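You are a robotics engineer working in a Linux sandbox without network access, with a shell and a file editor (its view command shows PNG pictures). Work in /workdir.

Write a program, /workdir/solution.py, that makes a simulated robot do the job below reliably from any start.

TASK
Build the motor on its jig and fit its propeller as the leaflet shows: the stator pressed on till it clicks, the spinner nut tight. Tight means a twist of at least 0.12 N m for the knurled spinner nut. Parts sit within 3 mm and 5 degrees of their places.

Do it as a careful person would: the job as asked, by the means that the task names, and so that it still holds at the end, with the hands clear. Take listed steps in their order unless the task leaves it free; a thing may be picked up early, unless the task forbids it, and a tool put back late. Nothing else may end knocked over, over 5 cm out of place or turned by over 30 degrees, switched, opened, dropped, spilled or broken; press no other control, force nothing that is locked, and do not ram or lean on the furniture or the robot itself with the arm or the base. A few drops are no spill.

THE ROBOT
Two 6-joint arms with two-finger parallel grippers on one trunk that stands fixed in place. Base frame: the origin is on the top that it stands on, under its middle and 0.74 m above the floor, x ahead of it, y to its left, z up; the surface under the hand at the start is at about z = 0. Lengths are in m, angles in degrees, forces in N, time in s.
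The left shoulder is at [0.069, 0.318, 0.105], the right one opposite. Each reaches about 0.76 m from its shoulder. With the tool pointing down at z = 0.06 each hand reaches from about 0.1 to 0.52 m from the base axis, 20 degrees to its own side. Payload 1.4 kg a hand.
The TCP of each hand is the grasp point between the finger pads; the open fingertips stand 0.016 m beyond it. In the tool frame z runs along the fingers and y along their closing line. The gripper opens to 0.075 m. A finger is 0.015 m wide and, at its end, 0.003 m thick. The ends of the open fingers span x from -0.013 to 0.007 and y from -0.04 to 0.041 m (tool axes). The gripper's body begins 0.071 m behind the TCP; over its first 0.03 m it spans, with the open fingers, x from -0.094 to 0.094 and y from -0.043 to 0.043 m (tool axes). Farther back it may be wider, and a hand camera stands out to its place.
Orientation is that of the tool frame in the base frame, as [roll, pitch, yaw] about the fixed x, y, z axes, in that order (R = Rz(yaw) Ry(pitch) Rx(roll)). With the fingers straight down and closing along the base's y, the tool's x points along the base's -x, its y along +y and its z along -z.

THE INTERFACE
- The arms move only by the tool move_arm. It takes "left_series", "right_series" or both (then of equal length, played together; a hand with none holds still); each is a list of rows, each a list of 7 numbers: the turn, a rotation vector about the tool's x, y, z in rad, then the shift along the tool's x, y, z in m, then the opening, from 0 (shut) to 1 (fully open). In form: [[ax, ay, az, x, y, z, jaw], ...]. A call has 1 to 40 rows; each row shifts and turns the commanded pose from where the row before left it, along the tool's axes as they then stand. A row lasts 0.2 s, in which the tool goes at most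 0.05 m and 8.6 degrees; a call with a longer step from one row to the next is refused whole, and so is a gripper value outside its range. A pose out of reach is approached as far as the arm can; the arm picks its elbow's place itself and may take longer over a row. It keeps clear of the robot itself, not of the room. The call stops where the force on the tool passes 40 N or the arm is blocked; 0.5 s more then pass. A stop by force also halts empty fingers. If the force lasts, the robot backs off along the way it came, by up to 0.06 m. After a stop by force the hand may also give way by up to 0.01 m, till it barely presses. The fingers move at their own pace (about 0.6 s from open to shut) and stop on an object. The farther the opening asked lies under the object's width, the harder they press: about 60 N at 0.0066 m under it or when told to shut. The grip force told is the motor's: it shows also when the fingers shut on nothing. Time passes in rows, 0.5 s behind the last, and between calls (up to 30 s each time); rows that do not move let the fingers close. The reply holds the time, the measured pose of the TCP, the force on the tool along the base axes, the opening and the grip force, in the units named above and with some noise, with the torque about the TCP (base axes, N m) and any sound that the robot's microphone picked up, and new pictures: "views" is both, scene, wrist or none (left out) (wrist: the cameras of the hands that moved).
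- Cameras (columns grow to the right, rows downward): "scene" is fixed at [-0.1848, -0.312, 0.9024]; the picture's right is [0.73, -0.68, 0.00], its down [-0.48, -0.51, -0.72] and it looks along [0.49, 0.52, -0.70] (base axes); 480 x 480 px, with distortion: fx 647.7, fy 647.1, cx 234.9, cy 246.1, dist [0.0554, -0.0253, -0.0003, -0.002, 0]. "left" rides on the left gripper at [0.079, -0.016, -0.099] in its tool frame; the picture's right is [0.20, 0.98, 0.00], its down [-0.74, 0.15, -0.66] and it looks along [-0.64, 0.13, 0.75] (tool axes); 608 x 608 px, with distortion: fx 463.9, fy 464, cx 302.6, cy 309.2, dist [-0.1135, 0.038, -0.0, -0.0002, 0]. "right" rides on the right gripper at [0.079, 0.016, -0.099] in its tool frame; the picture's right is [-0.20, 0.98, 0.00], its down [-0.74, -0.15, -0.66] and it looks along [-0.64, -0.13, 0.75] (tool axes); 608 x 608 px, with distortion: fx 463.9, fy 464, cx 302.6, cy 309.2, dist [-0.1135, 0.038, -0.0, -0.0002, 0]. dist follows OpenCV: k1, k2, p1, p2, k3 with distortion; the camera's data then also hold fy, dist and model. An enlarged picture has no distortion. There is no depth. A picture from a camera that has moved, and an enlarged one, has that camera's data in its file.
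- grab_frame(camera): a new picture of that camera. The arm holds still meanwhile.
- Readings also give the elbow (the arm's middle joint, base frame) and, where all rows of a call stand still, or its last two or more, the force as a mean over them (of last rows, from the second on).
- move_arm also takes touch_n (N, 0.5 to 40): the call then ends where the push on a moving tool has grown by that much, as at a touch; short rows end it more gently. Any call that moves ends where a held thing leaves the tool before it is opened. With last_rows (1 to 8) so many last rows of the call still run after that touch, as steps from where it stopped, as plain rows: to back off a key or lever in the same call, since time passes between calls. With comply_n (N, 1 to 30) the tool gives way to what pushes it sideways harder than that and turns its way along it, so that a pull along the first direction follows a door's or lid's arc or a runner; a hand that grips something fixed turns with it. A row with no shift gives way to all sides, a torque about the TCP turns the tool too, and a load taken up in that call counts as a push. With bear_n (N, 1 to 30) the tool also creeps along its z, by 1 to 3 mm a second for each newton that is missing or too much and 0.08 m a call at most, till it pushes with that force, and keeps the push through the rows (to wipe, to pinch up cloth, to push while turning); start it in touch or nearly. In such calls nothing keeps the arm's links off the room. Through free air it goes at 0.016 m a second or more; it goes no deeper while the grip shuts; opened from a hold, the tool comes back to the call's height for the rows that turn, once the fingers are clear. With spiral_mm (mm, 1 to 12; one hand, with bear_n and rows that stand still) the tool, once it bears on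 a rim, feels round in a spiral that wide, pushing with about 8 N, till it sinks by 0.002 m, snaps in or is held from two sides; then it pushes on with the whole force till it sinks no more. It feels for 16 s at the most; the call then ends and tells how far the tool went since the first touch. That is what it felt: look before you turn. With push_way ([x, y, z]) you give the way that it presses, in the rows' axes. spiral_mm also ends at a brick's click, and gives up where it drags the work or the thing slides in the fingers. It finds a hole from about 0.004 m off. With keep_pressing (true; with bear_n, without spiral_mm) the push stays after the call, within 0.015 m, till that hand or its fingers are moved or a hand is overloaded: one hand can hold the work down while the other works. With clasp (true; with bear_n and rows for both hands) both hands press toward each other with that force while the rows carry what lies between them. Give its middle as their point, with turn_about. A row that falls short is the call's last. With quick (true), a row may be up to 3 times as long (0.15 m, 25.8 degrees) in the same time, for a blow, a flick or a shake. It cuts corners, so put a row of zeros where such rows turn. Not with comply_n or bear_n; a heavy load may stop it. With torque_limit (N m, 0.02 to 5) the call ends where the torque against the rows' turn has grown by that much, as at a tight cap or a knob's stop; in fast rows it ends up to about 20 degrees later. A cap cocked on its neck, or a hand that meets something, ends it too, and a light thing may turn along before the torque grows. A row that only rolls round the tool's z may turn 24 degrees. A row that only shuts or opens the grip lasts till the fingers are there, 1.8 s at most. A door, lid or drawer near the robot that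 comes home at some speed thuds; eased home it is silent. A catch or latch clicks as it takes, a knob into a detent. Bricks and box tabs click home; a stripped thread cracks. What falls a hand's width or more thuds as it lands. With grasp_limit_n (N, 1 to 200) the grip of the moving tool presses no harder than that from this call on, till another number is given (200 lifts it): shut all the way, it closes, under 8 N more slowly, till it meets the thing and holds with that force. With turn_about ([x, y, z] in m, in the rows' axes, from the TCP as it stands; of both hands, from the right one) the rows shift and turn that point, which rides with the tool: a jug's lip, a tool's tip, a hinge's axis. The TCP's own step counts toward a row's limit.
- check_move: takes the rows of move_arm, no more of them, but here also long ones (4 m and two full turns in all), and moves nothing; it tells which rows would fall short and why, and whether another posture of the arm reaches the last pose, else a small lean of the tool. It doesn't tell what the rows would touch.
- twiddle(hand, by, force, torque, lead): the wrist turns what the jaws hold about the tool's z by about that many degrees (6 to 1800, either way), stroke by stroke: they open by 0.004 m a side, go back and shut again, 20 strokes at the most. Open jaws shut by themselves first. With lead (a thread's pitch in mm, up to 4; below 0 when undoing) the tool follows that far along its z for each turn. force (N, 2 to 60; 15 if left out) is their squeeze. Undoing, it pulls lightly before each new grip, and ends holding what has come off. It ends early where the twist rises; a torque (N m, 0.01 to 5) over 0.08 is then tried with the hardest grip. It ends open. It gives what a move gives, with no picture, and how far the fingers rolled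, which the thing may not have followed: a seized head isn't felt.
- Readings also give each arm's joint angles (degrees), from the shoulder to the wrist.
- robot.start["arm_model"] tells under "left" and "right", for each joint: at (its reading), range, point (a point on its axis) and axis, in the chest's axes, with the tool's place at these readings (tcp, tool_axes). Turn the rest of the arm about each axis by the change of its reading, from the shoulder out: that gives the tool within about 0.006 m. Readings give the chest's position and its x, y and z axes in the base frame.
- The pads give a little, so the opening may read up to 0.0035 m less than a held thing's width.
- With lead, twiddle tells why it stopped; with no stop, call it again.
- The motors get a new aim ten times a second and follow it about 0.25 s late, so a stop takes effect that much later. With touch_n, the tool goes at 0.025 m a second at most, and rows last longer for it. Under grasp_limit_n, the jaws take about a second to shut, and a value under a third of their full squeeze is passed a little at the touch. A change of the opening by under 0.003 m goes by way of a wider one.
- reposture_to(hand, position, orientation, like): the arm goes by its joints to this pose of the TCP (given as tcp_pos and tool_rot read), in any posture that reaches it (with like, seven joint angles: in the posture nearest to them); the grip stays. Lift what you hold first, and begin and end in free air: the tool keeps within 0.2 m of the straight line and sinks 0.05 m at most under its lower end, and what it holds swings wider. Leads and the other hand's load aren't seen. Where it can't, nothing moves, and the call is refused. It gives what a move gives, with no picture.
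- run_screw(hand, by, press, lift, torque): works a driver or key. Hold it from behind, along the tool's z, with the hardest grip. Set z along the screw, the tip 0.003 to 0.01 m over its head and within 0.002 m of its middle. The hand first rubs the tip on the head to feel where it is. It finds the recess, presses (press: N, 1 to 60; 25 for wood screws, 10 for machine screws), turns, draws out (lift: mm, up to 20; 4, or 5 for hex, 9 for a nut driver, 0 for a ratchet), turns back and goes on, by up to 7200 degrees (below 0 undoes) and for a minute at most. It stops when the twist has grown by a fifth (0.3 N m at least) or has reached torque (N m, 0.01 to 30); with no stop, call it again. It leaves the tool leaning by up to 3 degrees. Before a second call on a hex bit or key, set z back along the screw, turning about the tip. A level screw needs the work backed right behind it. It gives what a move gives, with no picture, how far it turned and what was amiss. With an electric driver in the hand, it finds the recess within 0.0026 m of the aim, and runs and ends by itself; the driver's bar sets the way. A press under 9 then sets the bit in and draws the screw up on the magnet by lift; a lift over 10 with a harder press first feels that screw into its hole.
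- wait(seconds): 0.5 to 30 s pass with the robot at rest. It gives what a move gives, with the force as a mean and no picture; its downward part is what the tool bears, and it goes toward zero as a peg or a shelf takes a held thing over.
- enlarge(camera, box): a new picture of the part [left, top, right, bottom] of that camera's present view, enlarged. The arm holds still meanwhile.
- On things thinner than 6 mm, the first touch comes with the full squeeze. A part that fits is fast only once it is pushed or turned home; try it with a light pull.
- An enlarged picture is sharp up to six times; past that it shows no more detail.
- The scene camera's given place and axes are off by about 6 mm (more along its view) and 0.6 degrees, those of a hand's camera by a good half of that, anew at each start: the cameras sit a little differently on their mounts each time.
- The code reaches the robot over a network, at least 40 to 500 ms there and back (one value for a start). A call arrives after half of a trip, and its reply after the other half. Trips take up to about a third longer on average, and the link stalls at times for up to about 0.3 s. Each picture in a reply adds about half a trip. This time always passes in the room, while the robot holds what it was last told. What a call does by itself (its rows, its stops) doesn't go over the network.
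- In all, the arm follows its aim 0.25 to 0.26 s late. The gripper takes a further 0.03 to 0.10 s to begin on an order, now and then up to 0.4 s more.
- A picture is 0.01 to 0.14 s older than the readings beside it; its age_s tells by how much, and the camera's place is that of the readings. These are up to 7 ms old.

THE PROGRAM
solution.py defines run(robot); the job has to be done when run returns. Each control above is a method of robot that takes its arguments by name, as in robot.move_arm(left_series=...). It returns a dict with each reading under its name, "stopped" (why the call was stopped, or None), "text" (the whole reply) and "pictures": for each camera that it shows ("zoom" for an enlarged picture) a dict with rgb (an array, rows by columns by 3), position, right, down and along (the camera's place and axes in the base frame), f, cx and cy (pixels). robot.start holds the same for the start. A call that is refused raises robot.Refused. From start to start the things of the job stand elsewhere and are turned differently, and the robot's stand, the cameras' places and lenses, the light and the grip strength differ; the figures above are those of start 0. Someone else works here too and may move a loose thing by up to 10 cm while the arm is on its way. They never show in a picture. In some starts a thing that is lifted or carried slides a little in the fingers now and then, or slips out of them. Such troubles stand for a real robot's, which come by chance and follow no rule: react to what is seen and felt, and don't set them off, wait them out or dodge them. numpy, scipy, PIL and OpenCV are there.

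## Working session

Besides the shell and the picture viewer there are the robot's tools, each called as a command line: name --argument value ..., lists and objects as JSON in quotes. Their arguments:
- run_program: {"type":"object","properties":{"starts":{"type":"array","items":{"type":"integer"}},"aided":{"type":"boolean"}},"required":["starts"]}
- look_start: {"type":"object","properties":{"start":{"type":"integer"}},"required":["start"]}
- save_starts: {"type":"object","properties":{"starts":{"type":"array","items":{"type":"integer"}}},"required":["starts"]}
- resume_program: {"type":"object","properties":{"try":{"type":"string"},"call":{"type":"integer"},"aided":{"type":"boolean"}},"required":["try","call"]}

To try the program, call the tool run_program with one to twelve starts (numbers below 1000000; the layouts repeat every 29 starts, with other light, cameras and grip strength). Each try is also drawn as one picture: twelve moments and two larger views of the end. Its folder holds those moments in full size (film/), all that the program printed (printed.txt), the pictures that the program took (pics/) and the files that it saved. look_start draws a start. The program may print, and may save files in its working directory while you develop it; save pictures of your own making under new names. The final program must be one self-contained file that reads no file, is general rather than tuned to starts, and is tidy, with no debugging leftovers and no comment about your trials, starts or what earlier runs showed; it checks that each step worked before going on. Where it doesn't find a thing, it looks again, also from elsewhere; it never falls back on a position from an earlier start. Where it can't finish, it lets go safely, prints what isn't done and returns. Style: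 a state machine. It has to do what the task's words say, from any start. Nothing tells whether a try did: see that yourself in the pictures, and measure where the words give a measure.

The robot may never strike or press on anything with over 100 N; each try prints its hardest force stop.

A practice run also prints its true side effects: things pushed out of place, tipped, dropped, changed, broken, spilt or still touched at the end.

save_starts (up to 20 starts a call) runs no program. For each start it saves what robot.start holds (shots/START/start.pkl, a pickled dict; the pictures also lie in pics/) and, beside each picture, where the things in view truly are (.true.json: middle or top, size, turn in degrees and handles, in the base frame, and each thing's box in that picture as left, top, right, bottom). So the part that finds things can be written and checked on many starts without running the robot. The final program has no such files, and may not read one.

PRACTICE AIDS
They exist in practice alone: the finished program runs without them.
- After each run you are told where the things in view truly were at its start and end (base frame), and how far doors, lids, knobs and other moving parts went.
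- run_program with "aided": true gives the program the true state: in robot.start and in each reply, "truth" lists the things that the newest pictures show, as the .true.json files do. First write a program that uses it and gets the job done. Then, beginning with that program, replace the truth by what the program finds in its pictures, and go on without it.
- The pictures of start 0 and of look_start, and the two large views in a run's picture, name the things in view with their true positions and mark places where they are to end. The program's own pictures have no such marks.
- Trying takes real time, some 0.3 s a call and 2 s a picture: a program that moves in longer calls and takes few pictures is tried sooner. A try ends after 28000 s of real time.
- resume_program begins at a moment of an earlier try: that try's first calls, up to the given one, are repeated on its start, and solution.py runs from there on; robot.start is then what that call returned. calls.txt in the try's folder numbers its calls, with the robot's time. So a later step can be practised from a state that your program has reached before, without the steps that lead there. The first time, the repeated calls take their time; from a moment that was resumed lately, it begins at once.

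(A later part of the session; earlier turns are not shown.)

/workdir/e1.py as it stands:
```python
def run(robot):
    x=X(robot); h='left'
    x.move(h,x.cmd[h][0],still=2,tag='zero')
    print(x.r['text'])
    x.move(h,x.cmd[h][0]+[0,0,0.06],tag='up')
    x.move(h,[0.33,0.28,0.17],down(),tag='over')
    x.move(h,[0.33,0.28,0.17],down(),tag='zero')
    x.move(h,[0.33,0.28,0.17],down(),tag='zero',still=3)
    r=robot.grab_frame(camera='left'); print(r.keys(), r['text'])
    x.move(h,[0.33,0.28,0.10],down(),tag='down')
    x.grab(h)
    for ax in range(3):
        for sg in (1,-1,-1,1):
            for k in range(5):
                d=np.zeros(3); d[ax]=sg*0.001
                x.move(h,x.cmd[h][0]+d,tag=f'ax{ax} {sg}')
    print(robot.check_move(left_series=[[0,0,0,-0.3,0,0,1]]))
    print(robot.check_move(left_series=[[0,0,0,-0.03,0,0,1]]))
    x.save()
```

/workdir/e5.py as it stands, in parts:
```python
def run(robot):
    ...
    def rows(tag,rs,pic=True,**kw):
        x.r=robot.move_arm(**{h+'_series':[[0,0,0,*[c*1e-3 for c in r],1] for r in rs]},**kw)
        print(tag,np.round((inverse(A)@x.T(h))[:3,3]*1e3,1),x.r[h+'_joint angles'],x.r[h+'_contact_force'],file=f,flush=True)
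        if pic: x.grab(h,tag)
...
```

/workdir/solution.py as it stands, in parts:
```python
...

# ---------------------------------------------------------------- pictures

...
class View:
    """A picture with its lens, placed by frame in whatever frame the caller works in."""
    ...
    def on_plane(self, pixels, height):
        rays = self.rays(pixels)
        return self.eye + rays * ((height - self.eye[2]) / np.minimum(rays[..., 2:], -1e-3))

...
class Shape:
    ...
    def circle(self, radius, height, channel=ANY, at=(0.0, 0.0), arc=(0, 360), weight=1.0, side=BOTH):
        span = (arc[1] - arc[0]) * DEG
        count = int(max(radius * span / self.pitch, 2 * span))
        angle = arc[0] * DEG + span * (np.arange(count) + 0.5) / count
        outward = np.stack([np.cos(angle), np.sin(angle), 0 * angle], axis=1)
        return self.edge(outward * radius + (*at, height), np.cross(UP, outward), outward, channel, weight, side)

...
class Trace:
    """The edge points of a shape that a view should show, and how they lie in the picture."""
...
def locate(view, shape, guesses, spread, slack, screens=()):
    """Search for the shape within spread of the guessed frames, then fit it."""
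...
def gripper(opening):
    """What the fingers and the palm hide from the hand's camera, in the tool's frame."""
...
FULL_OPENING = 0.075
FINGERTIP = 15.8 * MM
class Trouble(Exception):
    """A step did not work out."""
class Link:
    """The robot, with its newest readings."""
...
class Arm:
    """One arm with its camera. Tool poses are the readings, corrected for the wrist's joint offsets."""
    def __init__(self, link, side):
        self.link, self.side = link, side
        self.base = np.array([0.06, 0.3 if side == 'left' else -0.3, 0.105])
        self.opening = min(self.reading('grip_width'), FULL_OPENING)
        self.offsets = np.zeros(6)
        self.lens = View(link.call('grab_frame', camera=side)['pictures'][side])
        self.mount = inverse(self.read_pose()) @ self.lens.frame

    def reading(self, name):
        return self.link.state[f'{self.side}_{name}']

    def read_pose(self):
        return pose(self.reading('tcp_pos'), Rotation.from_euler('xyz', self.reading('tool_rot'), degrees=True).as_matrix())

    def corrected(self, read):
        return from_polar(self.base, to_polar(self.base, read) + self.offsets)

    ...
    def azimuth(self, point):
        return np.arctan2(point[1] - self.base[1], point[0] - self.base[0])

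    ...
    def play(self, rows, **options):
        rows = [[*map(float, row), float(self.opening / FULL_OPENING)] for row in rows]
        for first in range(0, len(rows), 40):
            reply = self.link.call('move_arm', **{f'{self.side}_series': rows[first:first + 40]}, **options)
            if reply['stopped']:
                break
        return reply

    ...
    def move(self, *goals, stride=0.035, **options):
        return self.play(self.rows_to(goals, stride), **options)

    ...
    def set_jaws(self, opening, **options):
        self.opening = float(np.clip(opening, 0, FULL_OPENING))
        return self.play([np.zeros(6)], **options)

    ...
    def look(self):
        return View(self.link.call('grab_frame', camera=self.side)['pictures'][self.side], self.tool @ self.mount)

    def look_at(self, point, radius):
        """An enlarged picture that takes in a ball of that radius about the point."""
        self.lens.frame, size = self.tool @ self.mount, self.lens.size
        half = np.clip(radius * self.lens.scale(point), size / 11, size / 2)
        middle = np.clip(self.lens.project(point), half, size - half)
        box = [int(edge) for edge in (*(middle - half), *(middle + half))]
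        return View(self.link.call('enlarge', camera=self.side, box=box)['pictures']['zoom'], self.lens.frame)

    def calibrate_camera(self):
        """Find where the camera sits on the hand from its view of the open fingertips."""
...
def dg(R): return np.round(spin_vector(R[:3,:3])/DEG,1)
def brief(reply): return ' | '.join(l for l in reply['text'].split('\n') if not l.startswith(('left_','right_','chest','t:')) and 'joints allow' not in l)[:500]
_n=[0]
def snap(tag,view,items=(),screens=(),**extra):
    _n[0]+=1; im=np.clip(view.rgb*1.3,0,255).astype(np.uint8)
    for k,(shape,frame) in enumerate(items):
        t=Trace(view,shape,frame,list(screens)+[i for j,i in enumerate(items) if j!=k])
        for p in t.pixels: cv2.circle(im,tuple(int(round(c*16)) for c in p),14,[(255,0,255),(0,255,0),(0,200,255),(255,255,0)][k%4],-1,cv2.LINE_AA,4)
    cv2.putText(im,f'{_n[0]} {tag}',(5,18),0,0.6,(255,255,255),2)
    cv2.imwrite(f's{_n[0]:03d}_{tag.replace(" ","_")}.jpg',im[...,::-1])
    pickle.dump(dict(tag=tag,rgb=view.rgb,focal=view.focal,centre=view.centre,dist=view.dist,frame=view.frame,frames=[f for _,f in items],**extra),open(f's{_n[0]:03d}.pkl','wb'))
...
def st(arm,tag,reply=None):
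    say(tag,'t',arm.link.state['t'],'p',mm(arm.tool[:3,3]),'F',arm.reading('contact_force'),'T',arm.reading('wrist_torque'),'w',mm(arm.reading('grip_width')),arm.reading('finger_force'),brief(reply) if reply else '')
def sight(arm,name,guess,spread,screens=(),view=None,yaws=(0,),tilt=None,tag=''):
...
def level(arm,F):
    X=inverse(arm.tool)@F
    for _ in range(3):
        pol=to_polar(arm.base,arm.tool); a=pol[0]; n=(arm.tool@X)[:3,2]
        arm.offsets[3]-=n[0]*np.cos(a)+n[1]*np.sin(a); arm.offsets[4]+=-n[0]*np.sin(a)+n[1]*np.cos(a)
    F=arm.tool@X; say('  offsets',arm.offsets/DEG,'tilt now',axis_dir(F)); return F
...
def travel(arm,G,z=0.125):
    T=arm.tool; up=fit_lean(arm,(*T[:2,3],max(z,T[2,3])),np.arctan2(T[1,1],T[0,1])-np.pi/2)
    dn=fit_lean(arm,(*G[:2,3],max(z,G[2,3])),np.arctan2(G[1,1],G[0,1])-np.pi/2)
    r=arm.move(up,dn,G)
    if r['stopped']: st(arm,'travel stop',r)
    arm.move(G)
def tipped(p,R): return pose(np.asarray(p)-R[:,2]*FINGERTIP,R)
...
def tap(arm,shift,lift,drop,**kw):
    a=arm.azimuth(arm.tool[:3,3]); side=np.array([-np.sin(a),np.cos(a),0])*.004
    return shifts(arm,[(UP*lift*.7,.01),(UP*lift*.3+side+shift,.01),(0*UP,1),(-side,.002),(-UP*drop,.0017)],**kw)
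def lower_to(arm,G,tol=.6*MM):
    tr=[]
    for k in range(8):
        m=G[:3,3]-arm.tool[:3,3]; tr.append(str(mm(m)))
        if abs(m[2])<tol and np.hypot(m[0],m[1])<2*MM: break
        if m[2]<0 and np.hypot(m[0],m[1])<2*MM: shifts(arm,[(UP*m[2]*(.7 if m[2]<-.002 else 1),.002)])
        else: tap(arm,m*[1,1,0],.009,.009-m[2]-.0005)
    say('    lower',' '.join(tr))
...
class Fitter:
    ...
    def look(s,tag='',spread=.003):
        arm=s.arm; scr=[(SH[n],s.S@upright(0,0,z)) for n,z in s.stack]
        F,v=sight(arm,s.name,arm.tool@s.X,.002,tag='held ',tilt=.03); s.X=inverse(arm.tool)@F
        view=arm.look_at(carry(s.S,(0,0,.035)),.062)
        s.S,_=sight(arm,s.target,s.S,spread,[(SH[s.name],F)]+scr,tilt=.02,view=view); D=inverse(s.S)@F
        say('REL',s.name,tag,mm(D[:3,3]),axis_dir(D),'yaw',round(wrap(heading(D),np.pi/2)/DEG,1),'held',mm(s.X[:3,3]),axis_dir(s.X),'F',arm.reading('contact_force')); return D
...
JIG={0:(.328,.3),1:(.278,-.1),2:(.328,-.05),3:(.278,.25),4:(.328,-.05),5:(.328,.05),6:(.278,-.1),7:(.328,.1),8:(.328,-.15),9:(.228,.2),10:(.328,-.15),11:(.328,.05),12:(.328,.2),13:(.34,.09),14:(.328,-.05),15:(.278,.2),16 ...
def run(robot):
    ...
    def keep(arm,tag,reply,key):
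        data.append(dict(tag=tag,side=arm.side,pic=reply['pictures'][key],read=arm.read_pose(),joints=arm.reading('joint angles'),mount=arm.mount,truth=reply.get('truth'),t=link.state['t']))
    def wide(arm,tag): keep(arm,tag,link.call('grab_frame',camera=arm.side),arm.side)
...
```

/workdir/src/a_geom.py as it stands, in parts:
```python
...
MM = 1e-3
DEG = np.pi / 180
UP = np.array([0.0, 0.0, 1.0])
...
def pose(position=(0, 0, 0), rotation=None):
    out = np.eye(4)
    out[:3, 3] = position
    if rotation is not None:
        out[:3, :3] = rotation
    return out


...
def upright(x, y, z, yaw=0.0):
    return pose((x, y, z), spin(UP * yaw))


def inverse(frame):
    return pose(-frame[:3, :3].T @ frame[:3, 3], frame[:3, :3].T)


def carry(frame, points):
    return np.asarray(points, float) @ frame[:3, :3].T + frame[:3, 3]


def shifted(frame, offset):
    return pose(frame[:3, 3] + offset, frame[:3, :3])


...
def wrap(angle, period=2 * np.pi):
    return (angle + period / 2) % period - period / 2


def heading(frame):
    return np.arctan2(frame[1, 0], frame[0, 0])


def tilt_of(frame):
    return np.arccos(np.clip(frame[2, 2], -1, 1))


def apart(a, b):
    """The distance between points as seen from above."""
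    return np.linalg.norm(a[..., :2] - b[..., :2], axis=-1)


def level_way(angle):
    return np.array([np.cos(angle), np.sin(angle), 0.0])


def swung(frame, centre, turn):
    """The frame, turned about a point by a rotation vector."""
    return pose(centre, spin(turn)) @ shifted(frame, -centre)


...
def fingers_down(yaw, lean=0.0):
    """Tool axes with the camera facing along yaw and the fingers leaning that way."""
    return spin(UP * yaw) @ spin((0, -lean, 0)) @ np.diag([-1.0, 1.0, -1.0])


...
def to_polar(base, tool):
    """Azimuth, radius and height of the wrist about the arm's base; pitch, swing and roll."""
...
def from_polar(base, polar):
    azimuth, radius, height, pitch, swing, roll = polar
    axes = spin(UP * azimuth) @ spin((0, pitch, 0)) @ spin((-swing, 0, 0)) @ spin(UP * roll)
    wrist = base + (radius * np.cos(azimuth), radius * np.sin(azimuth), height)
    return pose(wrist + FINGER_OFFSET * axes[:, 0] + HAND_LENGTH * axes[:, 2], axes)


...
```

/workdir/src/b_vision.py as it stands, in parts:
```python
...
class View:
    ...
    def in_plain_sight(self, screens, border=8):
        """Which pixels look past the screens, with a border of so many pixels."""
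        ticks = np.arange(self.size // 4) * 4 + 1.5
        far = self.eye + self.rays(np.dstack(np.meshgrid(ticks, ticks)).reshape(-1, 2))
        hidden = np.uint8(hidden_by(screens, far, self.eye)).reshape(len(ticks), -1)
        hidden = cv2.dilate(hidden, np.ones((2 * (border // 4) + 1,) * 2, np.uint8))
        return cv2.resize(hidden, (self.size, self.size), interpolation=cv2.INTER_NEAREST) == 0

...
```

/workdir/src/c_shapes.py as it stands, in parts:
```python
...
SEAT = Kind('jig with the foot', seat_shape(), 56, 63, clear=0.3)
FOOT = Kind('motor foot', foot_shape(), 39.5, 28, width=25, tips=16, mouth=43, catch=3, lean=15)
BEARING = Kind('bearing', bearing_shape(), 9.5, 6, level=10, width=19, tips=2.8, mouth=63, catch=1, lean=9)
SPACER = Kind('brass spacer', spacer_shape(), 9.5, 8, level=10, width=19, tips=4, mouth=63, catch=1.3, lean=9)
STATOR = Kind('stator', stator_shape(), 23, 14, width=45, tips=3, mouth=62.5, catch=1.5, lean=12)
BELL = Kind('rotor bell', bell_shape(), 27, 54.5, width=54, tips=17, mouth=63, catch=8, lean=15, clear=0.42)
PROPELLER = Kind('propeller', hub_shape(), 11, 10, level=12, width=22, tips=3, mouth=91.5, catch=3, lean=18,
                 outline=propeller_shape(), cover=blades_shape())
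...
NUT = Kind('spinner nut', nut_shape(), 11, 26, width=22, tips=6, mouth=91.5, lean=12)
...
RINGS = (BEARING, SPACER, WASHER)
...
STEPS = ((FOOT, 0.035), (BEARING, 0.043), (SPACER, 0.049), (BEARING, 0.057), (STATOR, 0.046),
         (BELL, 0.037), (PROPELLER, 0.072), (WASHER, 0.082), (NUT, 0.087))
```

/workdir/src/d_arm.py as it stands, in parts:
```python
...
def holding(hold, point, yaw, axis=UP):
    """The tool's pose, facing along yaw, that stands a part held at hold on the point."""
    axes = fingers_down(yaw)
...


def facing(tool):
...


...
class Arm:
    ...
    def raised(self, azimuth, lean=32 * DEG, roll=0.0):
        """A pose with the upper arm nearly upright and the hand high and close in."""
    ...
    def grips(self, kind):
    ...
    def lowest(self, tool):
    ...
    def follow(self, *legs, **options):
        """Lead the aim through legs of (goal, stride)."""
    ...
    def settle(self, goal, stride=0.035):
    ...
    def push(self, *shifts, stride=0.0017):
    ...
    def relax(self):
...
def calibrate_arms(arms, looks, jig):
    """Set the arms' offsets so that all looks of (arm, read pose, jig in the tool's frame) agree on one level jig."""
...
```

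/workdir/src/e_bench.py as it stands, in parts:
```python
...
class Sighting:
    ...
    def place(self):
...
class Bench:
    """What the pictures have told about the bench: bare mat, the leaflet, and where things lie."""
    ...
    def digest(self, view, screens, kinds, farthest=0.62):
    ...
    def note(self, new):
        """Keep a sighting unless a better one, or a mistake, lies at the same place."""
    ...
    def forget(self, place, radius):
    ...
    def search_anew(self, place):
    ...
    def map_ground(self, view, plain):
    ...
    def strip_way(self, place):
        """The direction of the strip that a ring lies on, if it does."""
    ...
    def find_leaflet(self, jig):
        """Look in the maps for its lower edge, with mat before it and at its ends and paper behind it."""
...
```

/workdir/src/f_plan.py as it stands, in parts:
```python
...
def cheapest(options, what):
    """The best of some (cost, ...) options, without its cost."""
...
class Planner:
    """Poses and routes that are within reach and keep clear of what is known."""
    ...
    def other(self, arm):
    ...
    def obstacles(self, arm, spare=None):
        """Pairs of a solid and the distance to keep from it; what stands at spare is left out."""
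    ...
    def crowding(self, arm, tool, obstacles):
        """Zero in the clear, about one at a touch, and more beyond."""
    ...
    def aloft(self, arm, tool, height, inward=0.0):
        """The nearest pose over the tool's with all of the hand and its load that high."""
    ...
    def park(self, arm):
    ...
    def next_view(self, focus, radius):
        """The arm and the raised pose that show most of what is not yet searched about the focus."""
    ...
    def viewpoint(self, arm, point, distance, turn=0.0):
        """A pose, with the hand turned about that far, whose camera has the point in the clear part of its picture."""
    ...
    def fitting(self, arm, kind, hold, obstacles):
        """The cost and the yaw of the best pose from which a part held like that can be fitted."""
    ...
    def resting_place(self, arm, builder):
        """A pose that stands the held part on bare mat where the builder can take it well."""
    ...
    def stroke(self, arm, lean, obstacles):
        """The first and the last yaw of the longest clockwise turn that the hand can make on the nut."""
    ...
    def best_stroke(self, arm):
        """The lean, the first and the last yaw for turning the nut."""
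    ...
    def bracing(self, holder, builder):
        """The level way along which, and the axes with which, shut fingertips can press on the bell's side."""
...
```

```bash
cd /workdir && cat > src/g_job.py <<'E'


# ---------------------------------------------------------------- the job

TIGHTENING_TORQUE = 0.2
MOST_SETBACKS = 6


class State(Enum):
    WAKE = auto()      # raise the hands and calibrate their cameras
    SCOUT = auto()     # find the jig and the leaflet
    GAUGE = auto()     # calibrate the arms on the jig
    SURVEY = auto()    # find all the parts
    FIND = auto()      # search until the next part has been sighted
    INSPECT = auto()   # look at it closely and choose a grasp
    GRASP = auto()
    RELAY = auto()     # set it down where the building arm can take it well
    FIT = auto()       # put it on the motor
    CHECK = auto()     # see that it is home
    RUN_DOWN = auto()  # turn the nut till the rotor turns along
    BRACE = auto()     # hold the rotor with the other hand
    TIGHTEN = auto()
    ALIGN = auto()     # set the propeller as the leaflet shows it
    RECOVER = auto()   # free the hands after a setback
    FINISH = auto()
    DONE = auto()


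class Job:
    """The state machine. Each state is the method of that name, and gives the next state."""

    def __init__(self, robot):
        self.link = Link(robot)
        self.arms = [Arm(self.link, side) for side in ('left', 'right')]
        self.plan = Planner(self.arms)
        self.builder, self.helper = self.arms
        self.carrier, self.seen, self.axes, self.direct = None, None, None, False
        self.pictures, self.focus, self.views, self.relays = [], None, 0, 0
        self.setbacks, self.resume, self.given_up = 0, None, False
        self.blade_way, self.turned, self.brace_way, self.brace_force = None, 0.0, None, 12.0
        self.clicked = self.tight = self.aligned = False

    def run(self):
        state = State.WAKE
        while state is not State.DONE:
            try:
                state = getattr(self, state.name.lower())()
            except Trouble as trouble:
                state = self.setback(state, trouble)

    @property
    def bench(self):
        return self.plan.bench

    @property
    def step(self):
        """The part that is next, and its height when it is home."""
        return STEPS[min(len(self.plan.motor), len(STEPS) - 1)]

    # -- looking

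    def go(self, arm, goal):
        self.plan.park(self.plan.other(arm))
        self.plan.travel(arm, goal)

    def look_about(self, arm, kinds):
        view = arm.look()
        self.bench.digest(view, arm.screens(), kinds)
        self.pictures.append((arm, arm.read_pose(), view))
        view.maps.clear()
        jig = self.plan.jig if self.plan.jig is not None else getattr(self.bench.best(JIG), 'frame', None)
        if jig is not None:
            self.bench.find_leaflet(jig[:3, 3])
        if self.plan.motor:
            self.bench.forget(self.plan.jig[:3, 3], 0.02)

    def look_further(self, focus, radius, kinds):
        arm, tool = self.plan.next_view(focus, radius)
        arm.opening = FULL_OPENING
        self.go(arm, tool)
        self.look_about(arm, kinds)
        self.views += 1

    def wanted(self):
        return [kind for kind in PARTS if any(kind is part for part, _ in STEPS[len(self.plan.motor):])]

    def match(self, view, kind, guess, spread, screens, tilt=0.03):
        """The pose of a thing within spread of the guess, and how clearly it is there."""
        shape = kind.shape
        slack = (0.006, 0.006, min(spread, 0.012), tilt, tilt, 0.05 if shape.symmetry else 0.001)
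        best = locate(view, shape, [guess], spread, slack, screens)
        if best[1] < kind.clear + 0.25 and shape.symmetry:
            guesses = [guess @ upright(0, 0, 0, turn) for turn in wrap(shape.turns, shape.symmetry * DEG)]
            best = max(best, locate(view, shape, guesses, spread, slack, screens), key=lambda found: found[1])
        if best[1] < kind.clear + 0.25 and kind in RINGS:
            middle, flat = carry(guess, (0, 0, kind.height / 2)), upright(*guess[:3, 3])
            for tilted in (16 * DEG, 32 * DEG):
                guesses = [swung(flat, middle, level_way(way * DEG) * tilted) for way in range(0, 360, 30)]
                found = locate(view, shape, guesses, spread, (*slack[:3], 0.2, 0.2, 0.001), screens)
                best = max(best, found, key=lambda found: found[1])
        return best[:2]

    def sight(self, arm, kind, guess, spread, screens=(), tilt=0.03):
        """Measure a thing from an enlarged picture, looking wider if it is not clear at once."""
        for reach in (spread, max(2.5 * spread, 0.012)):
            view = arm.look_at(carry(guess, (0, 0, kind.height / 2)), np.hypot(kind.radius, kind.height / 2) + reach + 0.002)
            frame, support = self.match(view, kind, guess, reach, [*arm.screens(), *screens], tilt)
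            if support > kind.clear:
                return frame
        raise Trouble(f'the {kind.name} is not to be seen where it should be')

    def sight_blades(self, arm, guess, screens=()):
        """The propeller's pose, from a picture that takes in its blades."""
        view, shape = arm.look(), PROPELLER.outline
        guesses = [guess @ upright(0, 0, 0, turn) for turn in wrap(shape.turns, np.pi)]
        frame, support, _ = locate(view, shape, guesses, 0.002, (0.002,) * 3 + (0.03, 0.03, 0.05), [*arm.screens(), *screens])
        if support < 0.25:
            raise Trouble("the propeller's blades are not to be seen")
        return frame

    def motor_screens(self, without=None):
        """What the jig and the parts on it hide."""
        parts = [(kind.cover, self.plan.jig @ frame) for kind, frame in self.plan.motor if kind is not without]
        return parts if without is FOOT else parts + [(JIG.cover, self.plan.jig)]

    def sight_motor(self, arm, spread, screens=()):
        """Measure the jig; gives its frame, moved over to the stud if the bell is on."""
        plan = self.plan
        plan.jig = self.sight(arm, SEAT if plan.motor else JIG, plan.jig, spread, [*self.motor_screens(FOOT), *screens], 0.02)
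        if BELL not in dict(plan.motor):
            return plan.jig
        guess = plan.jig @ dict(plan.motor)[BELL]
        view = arm.look_at(carry(guess, (0, 0, 0.03)), 0.042)
        bell, support = self.match(view, BELL, guess, 0.002, [*arm.screens(), *self.motor_screens(BELL), *screens])
        if support < BELL.clear:
            return plan.jig
        self.remember(BELL, bell)
        return pose(carry(bell, (0, 0, BELL.height)) - plan.jig[:3, 2] * NUT.mouth, plan.jig[:3, :3])

    def remember(self, kind, frame):
        self.plan.motor = [(part, inverse(self.plan.jig) @ frame if part is kind else old) for part, old in self.plan.motor]

    def sight_held(self, arm, screens=()):
        if not arm.grips(arm.held):
            raise Trouble(f'the {arm.held.name} is no longer between the fingers')
        frame = self.sight(arm, arm.held, arm.tool @ arm.hold, 0.002, screens)
        arm.hold = inverse(arm.tool) @ frame
        return frame

    def compare(self, spread=0.003):
        """The frame of the motor's axis, and the held part's pose in it."""
        arm = self.builder
        part = self.sight_held(arm, self.motor_screens())
        axis = self.sight_motor(arm, spread, [(arm.held.cover, part)])
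        return axis, inverse(axis) @ part

    # -- getting to know the bench

    def wake(self):
        scene = View(self.link.robot.start['pictures']['scene'])
        self.bench.digest(scene, [], [JIG], farthest=1.5)
        self.pictures = [(None, None, scene)]
        self.focus = self.bench.best(JIG).place if self.bench.best(JIG) else scene.on_plane(scene.centre, 0.0)
        for arm in self.arms:
            polar = to_polar(arm.base, arm.tool)
            high = arm.raised(polar[0], roll=polar[5])
            if arm.tool[2, 3] < 0.2:
                arm.move(from_polar(arm.base, polar + (0, -0.03, 0.05, -10 * DEG, 0, 0)), high)
            arm.move(high)
        for arm in self.arms:
            self.plan.park(arm)
            for turn in (-25, -45, 0):
                if arm.calibrate_camera():
                    break
                self.go(arm, arm.raised(turn * DEG * arm.outward, 20 * DEG))
            else:
                raise Trouble(f'the {arm.side} camera does not show its fingertips clearly')
        self.bench.searched[:] = 0
        return State.SCOUT

    def scout(self):
        jig = self.bench.best(JIG)
        if jig and self.views >= 2 and (self.bench.leaflet or self.views >= 10):
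            self.plan.jig = jig.frame
            self.builder, self.helper = sorted(self.arms, key=lambda arm: apart(arm.base, jig.place))
            return State.GAUGE
        if self.views >= 24:
            self.views = 0
            raise Trouble('the jig is not to be found')
        self.look_further(jig.place + (0.12, 0, 0) if jig else self.focus, 0.25, [JIG])
        return State.SCOUT

    def gauge(self):
        plan, looks = self.plan, []
        for arm, distance, turn in ((self.helper, 0.34, 80), (self.helper, 0.34, -80), (self.builder, 0.34, 80),
                                    (self.builder, 0.3, -80), (self.builder, 0.2, 0)):
            self.go(arm, plan.viewpoint(arm, carry(plan.jig, (0, 0, 0.02)), distance, turn * DEG))
            self.bench.sightings = []
            self.look_about(arm, [JIG])
            guess = self.bench.best(JIG).frame if self.bench.best(JIG) else plan.jig
            seen = self.sight(arm, JIG, guess, 0.012, tilt=0.08)
            looks.append((arm, arm.read_pose(), inverse(arm.tool) @ seen))
            plan.jig = calibrate_arms(self.arms, looks, seen)
        plan.jig = self.builder.tool @ looks[-1][2]
        leaflet, plan.bench = self.bench.leaflet, Bench()
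        self.bench.leaflet = leaflet
        for arm, read, view in self.pictures:
            if arm:
                view.frame = arm.corrected(read) @ arm.mount
            self.bench.digest(view, [(gripper(round(FULL_OPENING / MM)), arm.corrected(read))] if arm else [], PARTS if arm else [])
        self.bench.find_leaflet(plan.jig[:3, 3])
        self.focus, self.views, self.setbacks = plan.jig[:3, 3], 0, 0
        return State.SURVEY

    def survey(self):
        sure = [seen.kind for seen in self.bench.sightings if seen.merit > 0.5]
        if all(kind in sure for kind in PARTS) or self.views >= 12:
            self.views = 0
            return State.FIND
        self.look_further(self.focus, 0.35, PARTS)
        return State.SURVEY

    # -- fetching a part

    def find(self):
        kind, _ = self.step
        self.seen = self.bench.best(kind)
        if self.seen and self.seen.merit > 0.48 - 0.025 * self.views:
            return State.INSPECT
        if self.views >= 30:
            self.given_up = True
            raise Trouble(f'the {kind.name} is not to be found')
        self.look_further(self.focus, 0.15 + 0.02 * self.views, self.wanted())
        return State.FIND

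    def choose_grasp(self, kind, frame, arms):
        """Straight to the jig if the building arm can; else the best grasp of any, to set the part down first."""
        options = []
        if self.builder in arms and tilt_of(frame) < 12 * DEG:
            options.append((*self.plan.grasp(self.builder, kind, frame, True), self.builder, True))
        for arm in arms:
            cost, axes = self.plan.grasp(arm, kind, frame, False)
            options.append((cost + 2 + 3 * self.relays, axes, arm, False))
        self.axes, self.carrier, self.direct = cheapest(options, f'way to grasp the {kind.name}')

    def inspect(self):
        kind, expected = self.seen.kind, self.seen
        self.focus = expected.place
        try:
            self.choose_grasp(kind, expected.frame, self.arms)
        except Trouble:
            self.carrier = min(self.arms, key=lambda arm: apart(arm.base, expected.place))
        arm, turn = self.carrier, (0, 60, -60)[self.setbacks % 3] * DEG
        arm.opening = FULL_OPENING
        self.go(arm, self.plan.viewpoint(arm, expected.place + UP * kind.height / 2, 0.3 if kind is PROPELLER else 0.23, turn))
        self.bench.sightings = [seen for seen in self.bench.sightings if seen is not expected]
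        self.look_about(arm, self.wanted())
        near = [seen.frame for seen in self.bench.sightings if seen.kind is kind and apart(seen.place, expected.place) < 0.035]
        try:
            frame = self.sight(arm, kind, near[0] if near else expected.frame, 0.01)
            if kind is PROPELLER:
                frame = upright(*frame[:3, 3], heading(self.sight_blades(arm, frame)))
        except Trouble:
            self.bench.forget(expected.place, 0.02)
            self.bench.mistakes.append(expected)
            self.bench.search_anew(expected.place)
            self.views += 1
            return State.FIND
        if kind is PROPELLER and self.blade_way is None:
            self.blade_way = np.round((heading(frame) - heading(self.plan.jig)) / (np.pi / 2)) * np.pi / 2
        self.seen = Sighting(kind, frame, 1.0)
        self.bench.forget(self.seen.place, 0.015)
        self.bench.note(self.seen)
        self.choose_grasp(kind, frame, [arm])
        return State.GRASP

    def close_on(self, arm, kind, frame, axes, screens=()):
        """Lower the open fingers round a thing that they are just over, and shut them; gives its pose."""
        for _ in range(3):
            sink = 0.6 * kind.radius * np.sin(tilt_of(frame)) if tilt_of(frame) > 12 * DEG else 0.0
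            goal = tipped(carry(frame, (0, 0, kind.tips)) + UP * (0.003 * abs(axes[2, 0]) - sink), axes)
            if arm.tool[2, 3] > goal[2, 3] + 0.004:
                arm.move(shifted(goal, UP * 0.002), stride=0.008)
            arm.lower_to(goal[:3, 3], 0.6 * MM if kind.height < 0.011 else 1.2 * MM)
            before, frame = frame, self.sight(arm, kind, frame, 0.003, screens, 0.02)
            miss = arm.tool[:3, 3] - goal[:3, 3] + before[:3, 3] - frame[:3, 3]
            if np.hypot(miss[0], miss[1]) < 0.003 and abs(miss[2]) < min(0.2 * kind.height, 0.002):
                break
        arm.set_jaws(0)
        if not arm.grips(kind):
            raise Trouble(f'the fingers did not close on the {kind.name}')
        return frame

    def come_over(self, arm, kind, frame, axes, screens=()):
        """Bring the open fingers to just over where they will grip; gives the thing's pose."""
        arm.opening = min(kind.width + 0.02, FULL_OPENING)
        hover = self.plan.aloft(arm, tipped(carry(frame, (0, 0, kind.tips)), axes), frame[2, 3] + kind.height + 0.016)
        self.plan.travel(arm, hover)
        frame = self.sight(arm, kind, frame, 0.008, screens)
        arm.settle(tipped(frame[:3, 3] + UP * (max(kind.tips, min(kind.height, 0.02)) + 0.007), axes), 0.02)
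        return self.sight(arm, kind, frame, 0.003, screens)

    def grasp(self):
        arm, kind = self.carrier, self.seen.kind
        frame = self.close_on(arm, kind, self.come_over(arm, kind, self.seen.frame, self.axes), self.axes)
        arm.held, arm.hold = kind, inverse(arm.tool) @ frame
        arm.hold[1, 3] = 0
        self.bench.forget(frame[:3, 3], 0.02)
        arm.move(shifted(arm.tool, UP * 0.018), stride=0.005)
        self.sight_held(arm)
        self.views = 0
        return State.FIT if self.direct else State.RELAY

    def let_go(self, arm, rise):
        spare = 0.007 if arm.held in (BEARING, SPACER) else 0.016
        arm.relax()
        arm.set_jaws(arm.reading('grip_width') + spare)
        arm.held = None
        arm.move(self.plan.aloft(arm, arm.tool, arm.lowest(arm.tool) + rise), stride=0.015)

    def relay(self):
        arm = self.carrier
        kind, goal = arm.held, None
        for _ in range(3):
            before, goal = goal, self.plan.resting_place(arm, self.builder)
            if before is not None and apart(before[:3, 3], goal[:3, 3]) < 0.03:
                break
            self.go(arm, self.plan.aloft(arm, goal, CRUISE))
            view = arm.look()
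            self.bench.map_ground(view, view.in_plain_sight([*arm.screens(), (kind.cover, self.sight_held(arm))], 24))
        arm.settle(shifted(goal, UP * 0.014), 0.015)
        for depth in (0.002, 0.006, 0.010, 0.014, 0.018):
            arm.follow((shifted(goal, -UP * depth), 0.002))
            if arm.tool[2, 3] - arm.aim[2, 3] > 0.004:
                break
        frame = arm.tool @ arm.hold
        self.let_go(arm, kind.height + 0.01)
        self.seen = Sighting(kind, upright(*frame[:2, 3], 0, heading(frame)), 1.0)
        self.bench.note(self.seen)
        self.relays += 1
        if self.relays > 4:
            raise Trouble(f'the {kind.name} cannot be taken so that it can be fitted')
        return State.INSPECT

    # -- putting it on

    def fit(self):
        arm, (kind, rest) = self.builder, self.step
        cost, yaw = self.plan.fitting(arm, kind, arm.hold, self.plan.obstacles(arm, spare=self.plan.jig[:3, 3]))
        if not np.isfinite(cost):
            return State.RELAY
        self.go(arm, holding(arm.hold, carry(self.plan.jig, (0, 0, kind.mouth + 0.014)), yaw))
        axis, _ = self.compare(0.006)
        if not self.held_well(arm):
            return State.RELAY
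        if kind is STATOR:
            self.hook_on(axis, yaw)
        else:
            self.tap_in(axis, yaw)
        if kind is NUT:
            self.start_thread()
        elif kind not in (BEARING, SPACER):
            self.push_home(rest)
        self.let_go(arm, 0.025 if kind is not BELL else 0.045)
        return State.CHECK

    @staticmethod
    def held_well(arm):
        """Whether the part has stayed about where it was gripped."""
        kind, tips = arm.held, carry(inverse(arm.hold), (0, 0, FINGERTIP))
        skew = np.arccos(np.clip(-arm.hold[2, 2], -1, 1))
        return skew < kind.lean + 8 * DEG and np.hypot(tips[0], tips[1]) < 0.007 and tips[2] > min(kind.tips - 0.001, 0.004)

    def tap_in(self, axis, yaw):
        """Set the part on the mouth again and again, correcting by sight, till it slips in."""
        arm, kind = self.builder, self.builder.held
        press = 0.012 if kind is BELL else 0.005 if kind in (BEARING, SPACER, NUT) else 0.007

        def goal(height):
            point = carry(axis, (0, 0, kind.mouth + height))
            tool = holding(arm.hold, point, yaw, axis[:3, 2])
            twist = wrap(heading(axis) - heading(tool @ arm.hold), np.pi / 2) if kind is FOOT else 0.0
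            return swung(tool, point, UP * twist)

        arm.settle(goal(0.008))
        miss = goal(0.003)[:3, 3] - arm.tool[:3, 3]
        arm.tap(miss, 0.006, 0.006 - miss[2])
        axis, part = self.compare()
        lift, drop, gain = 0.006, 0.006 + part[2, 3] - kind.mouth + press, 0.8
        for _ in range(12):
            twist = -wrap(heading(part), np.pi / 2) if kind is FOOT else 0.0
            arm.tap(-gain * axis[:3, :2] @ part[:2, 3], lift, drop, 0.7 * twist)
            axis, part = self.compare()
            depth, aside = kind.mouth - part[2, 3], np.hypot(*part[:2, 3])
            if aside < 0.7 * MM and depth > -MM if kind is NUT else depth > kind.catch and aside < 0.003:
                return
            lift, gain = press + 0.008, 0.7
            drop = lift + np.clip(press - (arm.tool[2, 3] - arm.aim[2, 3]) - depth, -0.003, 0.003)
        raise Trouble(f'the {kind.name} does not slip on')

    def hook_on(self, axis, yaw):
        """Bring the stator in tilted, hook the low side of its bore on the tube, and swing it level."""
        arm, tilt = self.builder, 9 * DEG
        for attempt in range(6):
            low = level_way(arm.azimuth(axis[:3, 3]) + (np.pi, np.pi / 2)[attempt % 2])
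            hinge = np.cross(UP, low)

            def goal(height, aside):
                point = carry(axis, (0, 0, STATOR.mouth)) + UP * height + low * aside
                return swung(holding(arm.hold, point, yaw, axis[:3, 2]), point, hinge * tilt)

            arm.move(goal(0.011, 0.011))
            arm.move(goal(0.008, 0.010))
            axis, _ = self.compare()
            arm.push(goal(0.004, 0.007)[:3, 3] - arm.tool[:3, 3], stride=0.001)
            axis, _ = self.compare()
            arm.push(goal(0, 0.003)[:3, 3] - arm.tool[:3, 3], -0.010 * low - 0.003 * UP, stride=0.001)
            middle = (arm.aim @ arm.hold)[:3, 3]
            arm.follow((shifted(swung(arm.aim, middle, -hinge * tilt), 0.002 * (low - UP)), 0.0006))
            axis, part = self.compare()
            if STATOR.mouth - part[2, 3] > STATOR.catch and np.hypot(*part[:2, 3]) < 0.002:
                arm.follow((pose((*arm.tool[:2, 3], arm.aim[2, 3]), arm.aim[:3, :3]), 0.002))
                return
            arm.relax()
            arm.push(UP * 0.014, stride=0.003)
        raise Trouble('the stator does not slip on')

    def push_home(self, rest):
        """Push the part down till it is home; the stator must also click."""
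        arm, kind = self.builder, self.builder.held
        self.link.heard.discard('snap')
        left = (inverse(self.plan.jig) @ arm.tool @ arm.hold)[2, 3] - rest
        for force in (9, 14, 20, 26) if kind is STATOR else (4, 7, 10, 14):
            arm.push(-UP * (left + force * MM - (arm.tool[2, 3] - arm.aim[2, 3])))
            left = self.compare()[1][2, 3] - rest
            self.clicked |= kind is STATOR and 'snap' in self.link.heard
            if left < 1.5 * MM and (kind is not STATOR or self.clicked):
                return
            arm.push(*(0.003 * level_way(way * DEG) for way in (0, 120, 180, 240, 300, 0, 60, 180)), stride=0.002)
        raise Trouble(f'the {kind.name} does not go home')

    def start_thread(self):
        """Give the nut its first turn, and try it with a light pull."""
        arm = self.builder
        lean = np.arcsin(arm.tool[2, 0])
        _, last = self.plan.stroke(arm, lean, self.plan.obstacles(arm, spare=self.plan.jig[:3, 3]))
        angle = np.clip((facing(arm.tool) - last + 0.5) % (2 * np.pi) - 0.5, 30 * DEG, 200 * DEG)
        self.twist_nut((arm.tool @ arm.hold)[:3, 3], angle)
        arm.push(UP * 0.005)
        _, part = self.compare()
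        if part[2, 3] > NUT.mouth + 0.001 or np.hypot(*part[:2, 3]) > 0.0015:
            self.resume = State.FIT
            raise Trouble('the nut has not caught the thread')
        arm.push(-UP * 0.005)
        self.turned = angle

    def check(self):
        arm, (kind, rest) = self.builder, self.step
        arm.opening = FULL_OPENING
        for turn in (0, 70):
            self.go(arm, self.plan.viewpoint(arm, carry(self.plan.jig, (0, 0, rest)), 0.2, turn * DEG))
            axis = self.sight_motor(arm, 0.005)
            view = arm.look_at(carry(axis, (0, 0, (rest + kind.mouth + kind.height) / 2)), kind.radius + 0.018)
            screens, start = [*arm.screens(), *self.motor_screens()], axis
            if kind is PROPELLER:
                start = axis @ upright(0, 0, 0, heading(inverse(axis) @ self.sight_blades(arm, shifted(axis, UP * rest))))
            frame, support = max((self.match(view, kind, start @ upright(0, 0, height), 0.002, screens)
                                  for height in np.arange(rest, kind.mouth + 0.003, 0.004)), key=lambda found: found[1])
            if support > 0.8 * kind.clear:
                break
        else:
            self.focus = axis[:3, 3]
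            self.bench.search_anew(self.focus)
            return State.FIND
        part = inverse(axis) @ frame
        high = part[2, 3] - (kind.mouth if kind is NUT else rest)
        if high > 0.002 or np.hypot(*part[:2, 3]) > 0.0025 or tilt_of(part) > 6 * DEG:
            self.seen, self.resume = Sighting(kind, frame, 1.0), State.GRASP
            self.choose_grasp(kind, frame, [arm])
            raise Trouble(f'the {kind.name} does not sit in its place')
        self.plan.motor.append((kind, inverse(self.plan.jig) @ frame))
        self.bench.sightings = [seen for seen in self.bench.sightings if seen.kind in self.wanted()]
        self.bench.mistakes, self.plan.visited, self.pictures = [], [], []
        self.focus, self.views, self.setbacks, self.relays = axis[:3, 3], 0, 0, 0
        return State.RUN_DOWN if kind is NUT else State.FIND

    # -- the nut

    def twist_nut(self, middle, angle, pace=7 * DEG, **options):
        """Turn the gripped nut clockwise, pressing lightly; gives whether the torque limit ended the turn."""
        arm = self.builder
        start = shifted(arm.tool, -UP * 0.008)
        arm.follow((start, 0.003))
        turns = np.linspace(0, -angle, int(abs(angle) / pace) + 2)[1:]
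        stopped = arm.follow(*((swung(start, middle, UP * turn), 0.02) for turn in turns), **options)
        arm.relax()
        return stopped

    def turn_nut(self, angle, **options):
        """Grip the nut, turn it clockwise by up to that angle, and let go; gives how far it went and whether it was stopped."""
        arm, screens = self.builder, self.motor_screens(NUT)
        lean, first, last = self.plan.best_stroke(arm)
        angle = min(angle, first - last)
        first = (first + last + angle) / 2
        axes, frame = fingers_down(first, lean), self.plan.jig @ dict(self.plan.motor)[NUT]
        if np.linalg.norm(arm.tool[:3, 3] - carry(frame, (0, 0, 0.022))) < 0.015:
            now = first + wrap(facing(arm.tool) - arm.azimuth(frame[:3, 3])) - wrap(first - arm.azimuth(frame[:3, 3]))
            yaws = np.linspace(now, first, int(abs(first - now) / (7 * DEG)) + 2)
            arm.move(*(tipped(carry(frame, (0, 0, NUT.tips + 0.003)), fingers_down(yaw, lean)) for yaw in yaws))
        else:
            frame = self.come_over(arm, NUT, frame, axes, screens)
        frame = self.close_on(arm, NUT, frame, axes, screens)
        self.remember(NUT, frame)
        before = facing(arm.tool)
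        stopped = self.twist_nut(frame[:3, 3] - arm.tool[:3, 1] * (inverse(arm.tool) @ frame)[1, 3], angle, **options)
        arm.set_jaws(NUT.width + 0.02)
        return wrap(before - facing(arm.tool) - angle) + angle, stopped

    def blades(self):
        """Look down on the propeller; gives how it is turned on the jig."""
        arm, plan = self.builder, self.plan
        arm.move(plan.aloft(arm, arm.tool, NUT.rest_top if False else 0.125), stride=0.02)
        plan.travel(arm, plan.viewpoint(arm, carry(plan.jig, (0, 0, 0.08)), 0.22))
        frame = self.sight_blades(arm, self.sight_motor(arm, 0.005) @ upright(0, 0, 0.072), self.motor_screens(PROPELLER))
        self.remember(PROPELLER, frame)
        return heading(inverse(plan.jig) @ frame)

    def set_blades(self, way, tolerance):
        """Turn the rotor by the nut till the propeller lies that way."""
        for _ in range(6):
            miss = (self.blades() - way + 25 * DEG) % np.pi - 25 * DEG
            if abs(wrap(miss, np.pi)) < tolerance:
                return
            self.turn_nut(miss, pace=(7 if abs(miss) > 30 * DEG else 2) * DEG)
        raise Trouble('the propeller does not turn to its place')

    def run_down(self):
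        while self.turned < 1450 * DEG:
            self.turned += self.turn_nut(200 * DEG)[0]
        before = self.blades()
        angle, _ = self.turn_nut(80 * DEG)
        if abs(wrap(before - self.blades() - angle, np.pi)) < 0.4 * angle or self.turned > 2300 * DEG:
            return State.BRACE
        self.turned += angle + self.turn_nut(200 * DEG)[0]
        return State.RUN_DOWN

    def brace(self):
        arm, plan = self.helper, self.plan
        arm.opening = 0.0
        way, axes = plan.bracing(arm, self.builder)
        self.set_blades(np.arctan2(way[1], way[0]) - heading(plan.jig), 30 * DEG)
        jig, motor = plan.jig, plan.motor

        def goal(away):
            return tipped(carry(plan.jig, (0, 0, 0.054)) - way * (BELL.radius + away), axes)

        try:
            self.go(arm, shifted(goal(0.04), UP * 0.015))
            self.sight_motor(arm, 0.015)
            arm.settle(goal(0.012), 0.01)
            self.sight_motor(arm, 0.004)
            arm.settle(goal(0.005), 0.003)
            self.brace_way = way
            arm.play([np.zeros(6)] * 12, bear_n=self.brace_force, push_way=(way @ arm.tool[:3, :3]).tolist(), keep_pressing=True)
            miss = arm.tool[:3, 3] - goal(0)[:3, 3]
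        finally:
            plan.jig, plan.motor = jig, motor
        if abs(miss @ way) > 0.008 or np.linalg.norm(miss) > 0.012:
            raise Trouble('the fingertips do not rest on the bell')
        return State.TIGHTEN

    def release_brace(self):
        if self.brace_way is not None:
            arm, way, self.brace_way = self.helper, self.brace_way, None
            arm.move(shifted(arm.tool, -way * 0.05 + UP * 0.015), stride=0.01)

    def tighten(self):
        stops = 0
        for _ in range(6):
            angle, stopped = self.turn_nut(70 * DEG, pace=2 * DEG, torque_limit=TIGHTENING_TORQUE)
            stops = stops + 1 if stopped else 0
            if stops >= 2 and angle < 20 * DEG:
                self.tight, self.setbacks = True, 0
                return State.ALIGN
        self.brace_force = min(self.brace_force + 5, 25)
        raise Trouble('the nut does not come tight')

    def align(self):
        self.release_brace()
        self.plan.park(self.helper)
        self.set_blades(self.blade_way, 2.5 * DEG)
        self.aligned = True
        return State.FINISH

    # -- setbacks and the end

    def setback(self, state, trouble):
        print(f'{state.name}: {trouble}')
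        self.setbacks += 1
        self.given_up |= self.setbacks > MOST_SETBACKS
        if state is State.FINISH:
            return State.FINISH if self.setbacks < MOST_SETBACKS + 3 else self.report()
        if self.resume is None:
            self.resume = {State.INSPECT: State.FIND, State.GRASP: State.FIND, State.RELAY: State.FIND,
                           State.FIT: State.CHECK, State.TIGHTEN: State.BRACE}.get(state, state)
        return State.FINISH if self.given_up else State.RECOVER

    def recover(self):
        """Back the hands off. A part still in the hand is set down and taken anew."""
        self.release_brace()
        for arm in self.arms:
            if arm.held and arm.grips(arm.held):
                arm.relax()
                arm.move(self.plan.aloft(arm, arm.tool, arm.lowest(arm.tool) + 0.03), stride=0.004)
                self.carrier, self.resume = arm, State.FIT if self.resume is State.FIT else State.RELAY
            elif not arm.parked:
                if arm.held:
                    self.focus = arm.tool[:3, 3]
                    self.bench.search_anew(self.focus)
                self.let_go(arm, 0.03)
        state, self.resume = self.resume, None
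        return state

    def finish(self):
        self.release_brace()
        for arm in self.arms:
            if arm.held and arm.grips(arm.held) and self.setbacks < MOST_SETBACKS + 2:
                self.carrier, self.relays = arm, 0
                self.relay()
            elif arm.reading('grip_width') < FULL_OPENING - 0.02 and not arm.parked and arm is not self.helper or arm.held:
                self.let_go(arm, 0.03)
        for arm in self.arms:
            self.plan.park(arm)
        return self.report()

    def report(self):
        undone = [f'fit the {kind.name}' for kind, _ in STEPS[len(self.plan.motor):]]
        undone += [] if self.tight else ['tighten the nut']
        undone += [] if self.aligned else ['set the propeller square']
        print('Not done: ' + ', '.join(undone) if undone else 'The motor is built and its nut is tight.')
        return State.DONE


def run(robot):
    Job(robot).run()
E
sed -i 's/NUT.rest_top if False else 0.125/0.125/' src/g_job.py
cat > xg.py <<'E'


# ================================================================ development wrappers
import pickle, time, os, traceback
np.set_printoptions(precision=2, suppress=True, linewidth=200)
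_out=open('out.txt','w'); _n=[0]; J=[None]
def now(): return J[0].link.state['t'] if J[0] else 0
def say(*a): print(f'{now():6.1f}',*a,file=_out,flush=True)
def mm(v): return np.round(np.asarray(v)*1e3,1)
def ax(F): return np.round(F[:2,2]/DEG,1)
def snap(tag,view,items=(),screens=(),**extra):
    _n[0]+=1; im=np.clip(view.rgb*1.3,0,255).astype(np.uint8)
    for k,(shape,frame) in enumerate(items):
        for p in Trace(view,shape,frame,screens).pixels: cv2.circle(im,tuple(int(round(c*16)) for c in p),14,[(255,0,255),(0,255,0)][k%2],-1,cv2.LINE_AA,4)
    cv2.putText(im,f'{_n[0]} {tag}',(5,18),0,0.6,(255,255,255),2)
    cv2.imwrite(f's{_n[0]:03d}.jpg',im[...,::-1]); return _n[0]
def wrap_method(cls,name,after=None,before=None):
    f=getattr(cls,name)
    def g(self,*a,**k):
        if before: before(self,*a,**k)
        r=f(self,*a,**k)
        if after: after(self,r,*a,**k)
        return r
    setattr(cls,name,g)
for s_ in State:
    if s_ is not State.DONE: wrap_method(Job,s_.name.lower(),before=lambda self,s_=s_:say('==',s_.name,self.step[0].name))
wrap_method(Job,'setback',before=lambda self,state,t:say('!! TROUBLE',state.name,t))
def _match(self,r,view,kind,guess,spread,screens,tilt=0):
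    n=snap(f'{kind.name} {r[1]:.2f}',view,[(kind.shape,r[0])],screens)
    say(f'   #{n}',kind.name,mm(r[0][:3,3]),'tilt',ax(r[0]),'yaw',round(heading(r[0])/DEG,1),'sup',round(r[1],2),'moved',mm(r[0][:3,3]-guess[:3,3]))
    if r[1]<kind.clear+.1: pickle.dump(dict(rgb=view.rgb,focal=view.focal,centre=view.centre,dist=view.dist,frame=view.frame,guess=guess,found=r[0],kind=kind.name,tools=[(a.tool,a.reading('grip_width')) for a in self.arms],jig=self.plan.jig,motor=[(k.name,f) for k,f in self.plan.motor]),open(f's{n:03d}.pkl','wb'))
wrap_method(Job,'match',_match)
def _cmp(self,r,*a):
    arm=self.builder; D=r[1]; say('REL',arm.held.name,mm(D[:3,3]),ax(D),'yaw',round(wrap(heading(D),np.pi/2)/DEG,1),'hold',mm(arm.hold[:3,3]),ax(arm.hold),'lag',mm(arm.tool[:3,3]-arm.aim[:3,3]),'F',arm.reading('contact_force'))
wrap_method(Job,'compare',_cmp)
def _about(self,r,arm,kinds):
    v=self.pictures[-1][2]; n=snap('about',v,[(s.kind.outline,s.frame) for s in self.bench.sightings],arm.screens())
    say(f'   #{n} about',arm.side,np.round(arm.reading('joint angles')),'leaflet',bool(self.bench.leaflet),' '.join(f"{s.kind.name.split()[-1][:4]}{np.round(s.place[:2]*1e3).astype(int)}{s.merit:.2f}" for s in self.bench.sightings if s.merit>.35))
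wrap_method(Job,'look_about',_about)
def _blades(self,r,arm,guess,screens=()):
    say('   blades',mm(r[:3,3]),ax(r),round(heading(r)/DEG,1))
wrap_method(Job,'sight_blades',_blades)
wrap_method(Job,'choose_grasp',lambda self,r,kind,frame,arms:say('   grasp by',self.carrier.side,'direct',self.direct,'roll',round(wrap(facing(self.axes)-self.carrier.azimuth(frame[:3,3]))/DEG),'lean',round(np.arcsin(self.axes[2,0])/DEG),'strip',self.bench.strip_way(frame[:3,3]) if kind in RINGS else ''))
wrap_method(Job,'close_on',lambda self,r,arm,kind,*a:say('   closed',mm((inverse(arm.tool)@r)[:3,3]),'w',mm(arm.reading('grip_width')),arm.reading('finger_force')))
wrap_method(Job,'turn_nut',lambda self,r,*a,**k:say('   nut turned',round(r[0]/DEG,1),r[1],'total',round(self.turned/DEG)))
wrap_method(Job,'gauge',lambda self,r:say('   offsets',*[np.r_[a.offsets[0]/DEG,a.offsets[1:3]/MM,a.offsets[3:]/DEG] for a in self.arms],mm(self.plan.jig[:3,3]),ax(self.plan.jig)))
def _route(self,r,arm,goal):
    ends=[arm.tool,*r,goal]; P=[p for a,b in zip(ends,ends[1:]) for p in arm.way(a,b,.03)]; O=self.obstacles(arm)
    say('   route',arm.side,len(r),'stops to',mm(goal[:3,3]),'crowd',round(max(self.crowding(arm,p,O) for p in P),2),'slack',round(min(arm.slack(p) for p in P),1))
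wrap_method(Planner,'route',_route)
def _call(self,r,control,**k):
    if control=='move_arm':
        t=' | '.join(l for l in r['text'].split('\n') if not l.startswith(('left_','right_','chest','t:')))[:400]
        side='left' if 'left_series' in k else 'right'; F=np.array(r[side+'_contact_force'])
        if t.strip() and 'joints allow' not in t or r['stopped'] or len(k)>1 or np.linalg.norm(F)>16: say('   reply',side,t,'F',F,'T',r[side+'_wrist_torque'],'roll',r[side+'_joint angles'][-1])
wrap_method(Link,'call',_call)
def run(robot):
    J[0]=job=Job(robot)
    try: job.run()
    except Exception: say(traceback.format_exc()); print(traceback.format_exc())
    say('END cpu',round(time.process_time()))
E
cat > mk.sh <<'E'
#!/bin/bash
cd /workdir; cat src/[a-g]_*.py "$@" > solution.py; python3 -m py_compile solution.py; python3 -m pyflakes solution.py 2>/dev/null | head; wc -l solution.py
E
./mk.sh xg.py; python3 - <<'E'
import numpy as np
exec(open('/workdir/src/a_geom.py').read())
print(fingers_down(0,.2)[2,0], fingers_down(0,.2)[:,2])
E
```

```text
2132 solution.py
-0.19866933079506122 [ 0.19866933  0.         -0.98006658]
```

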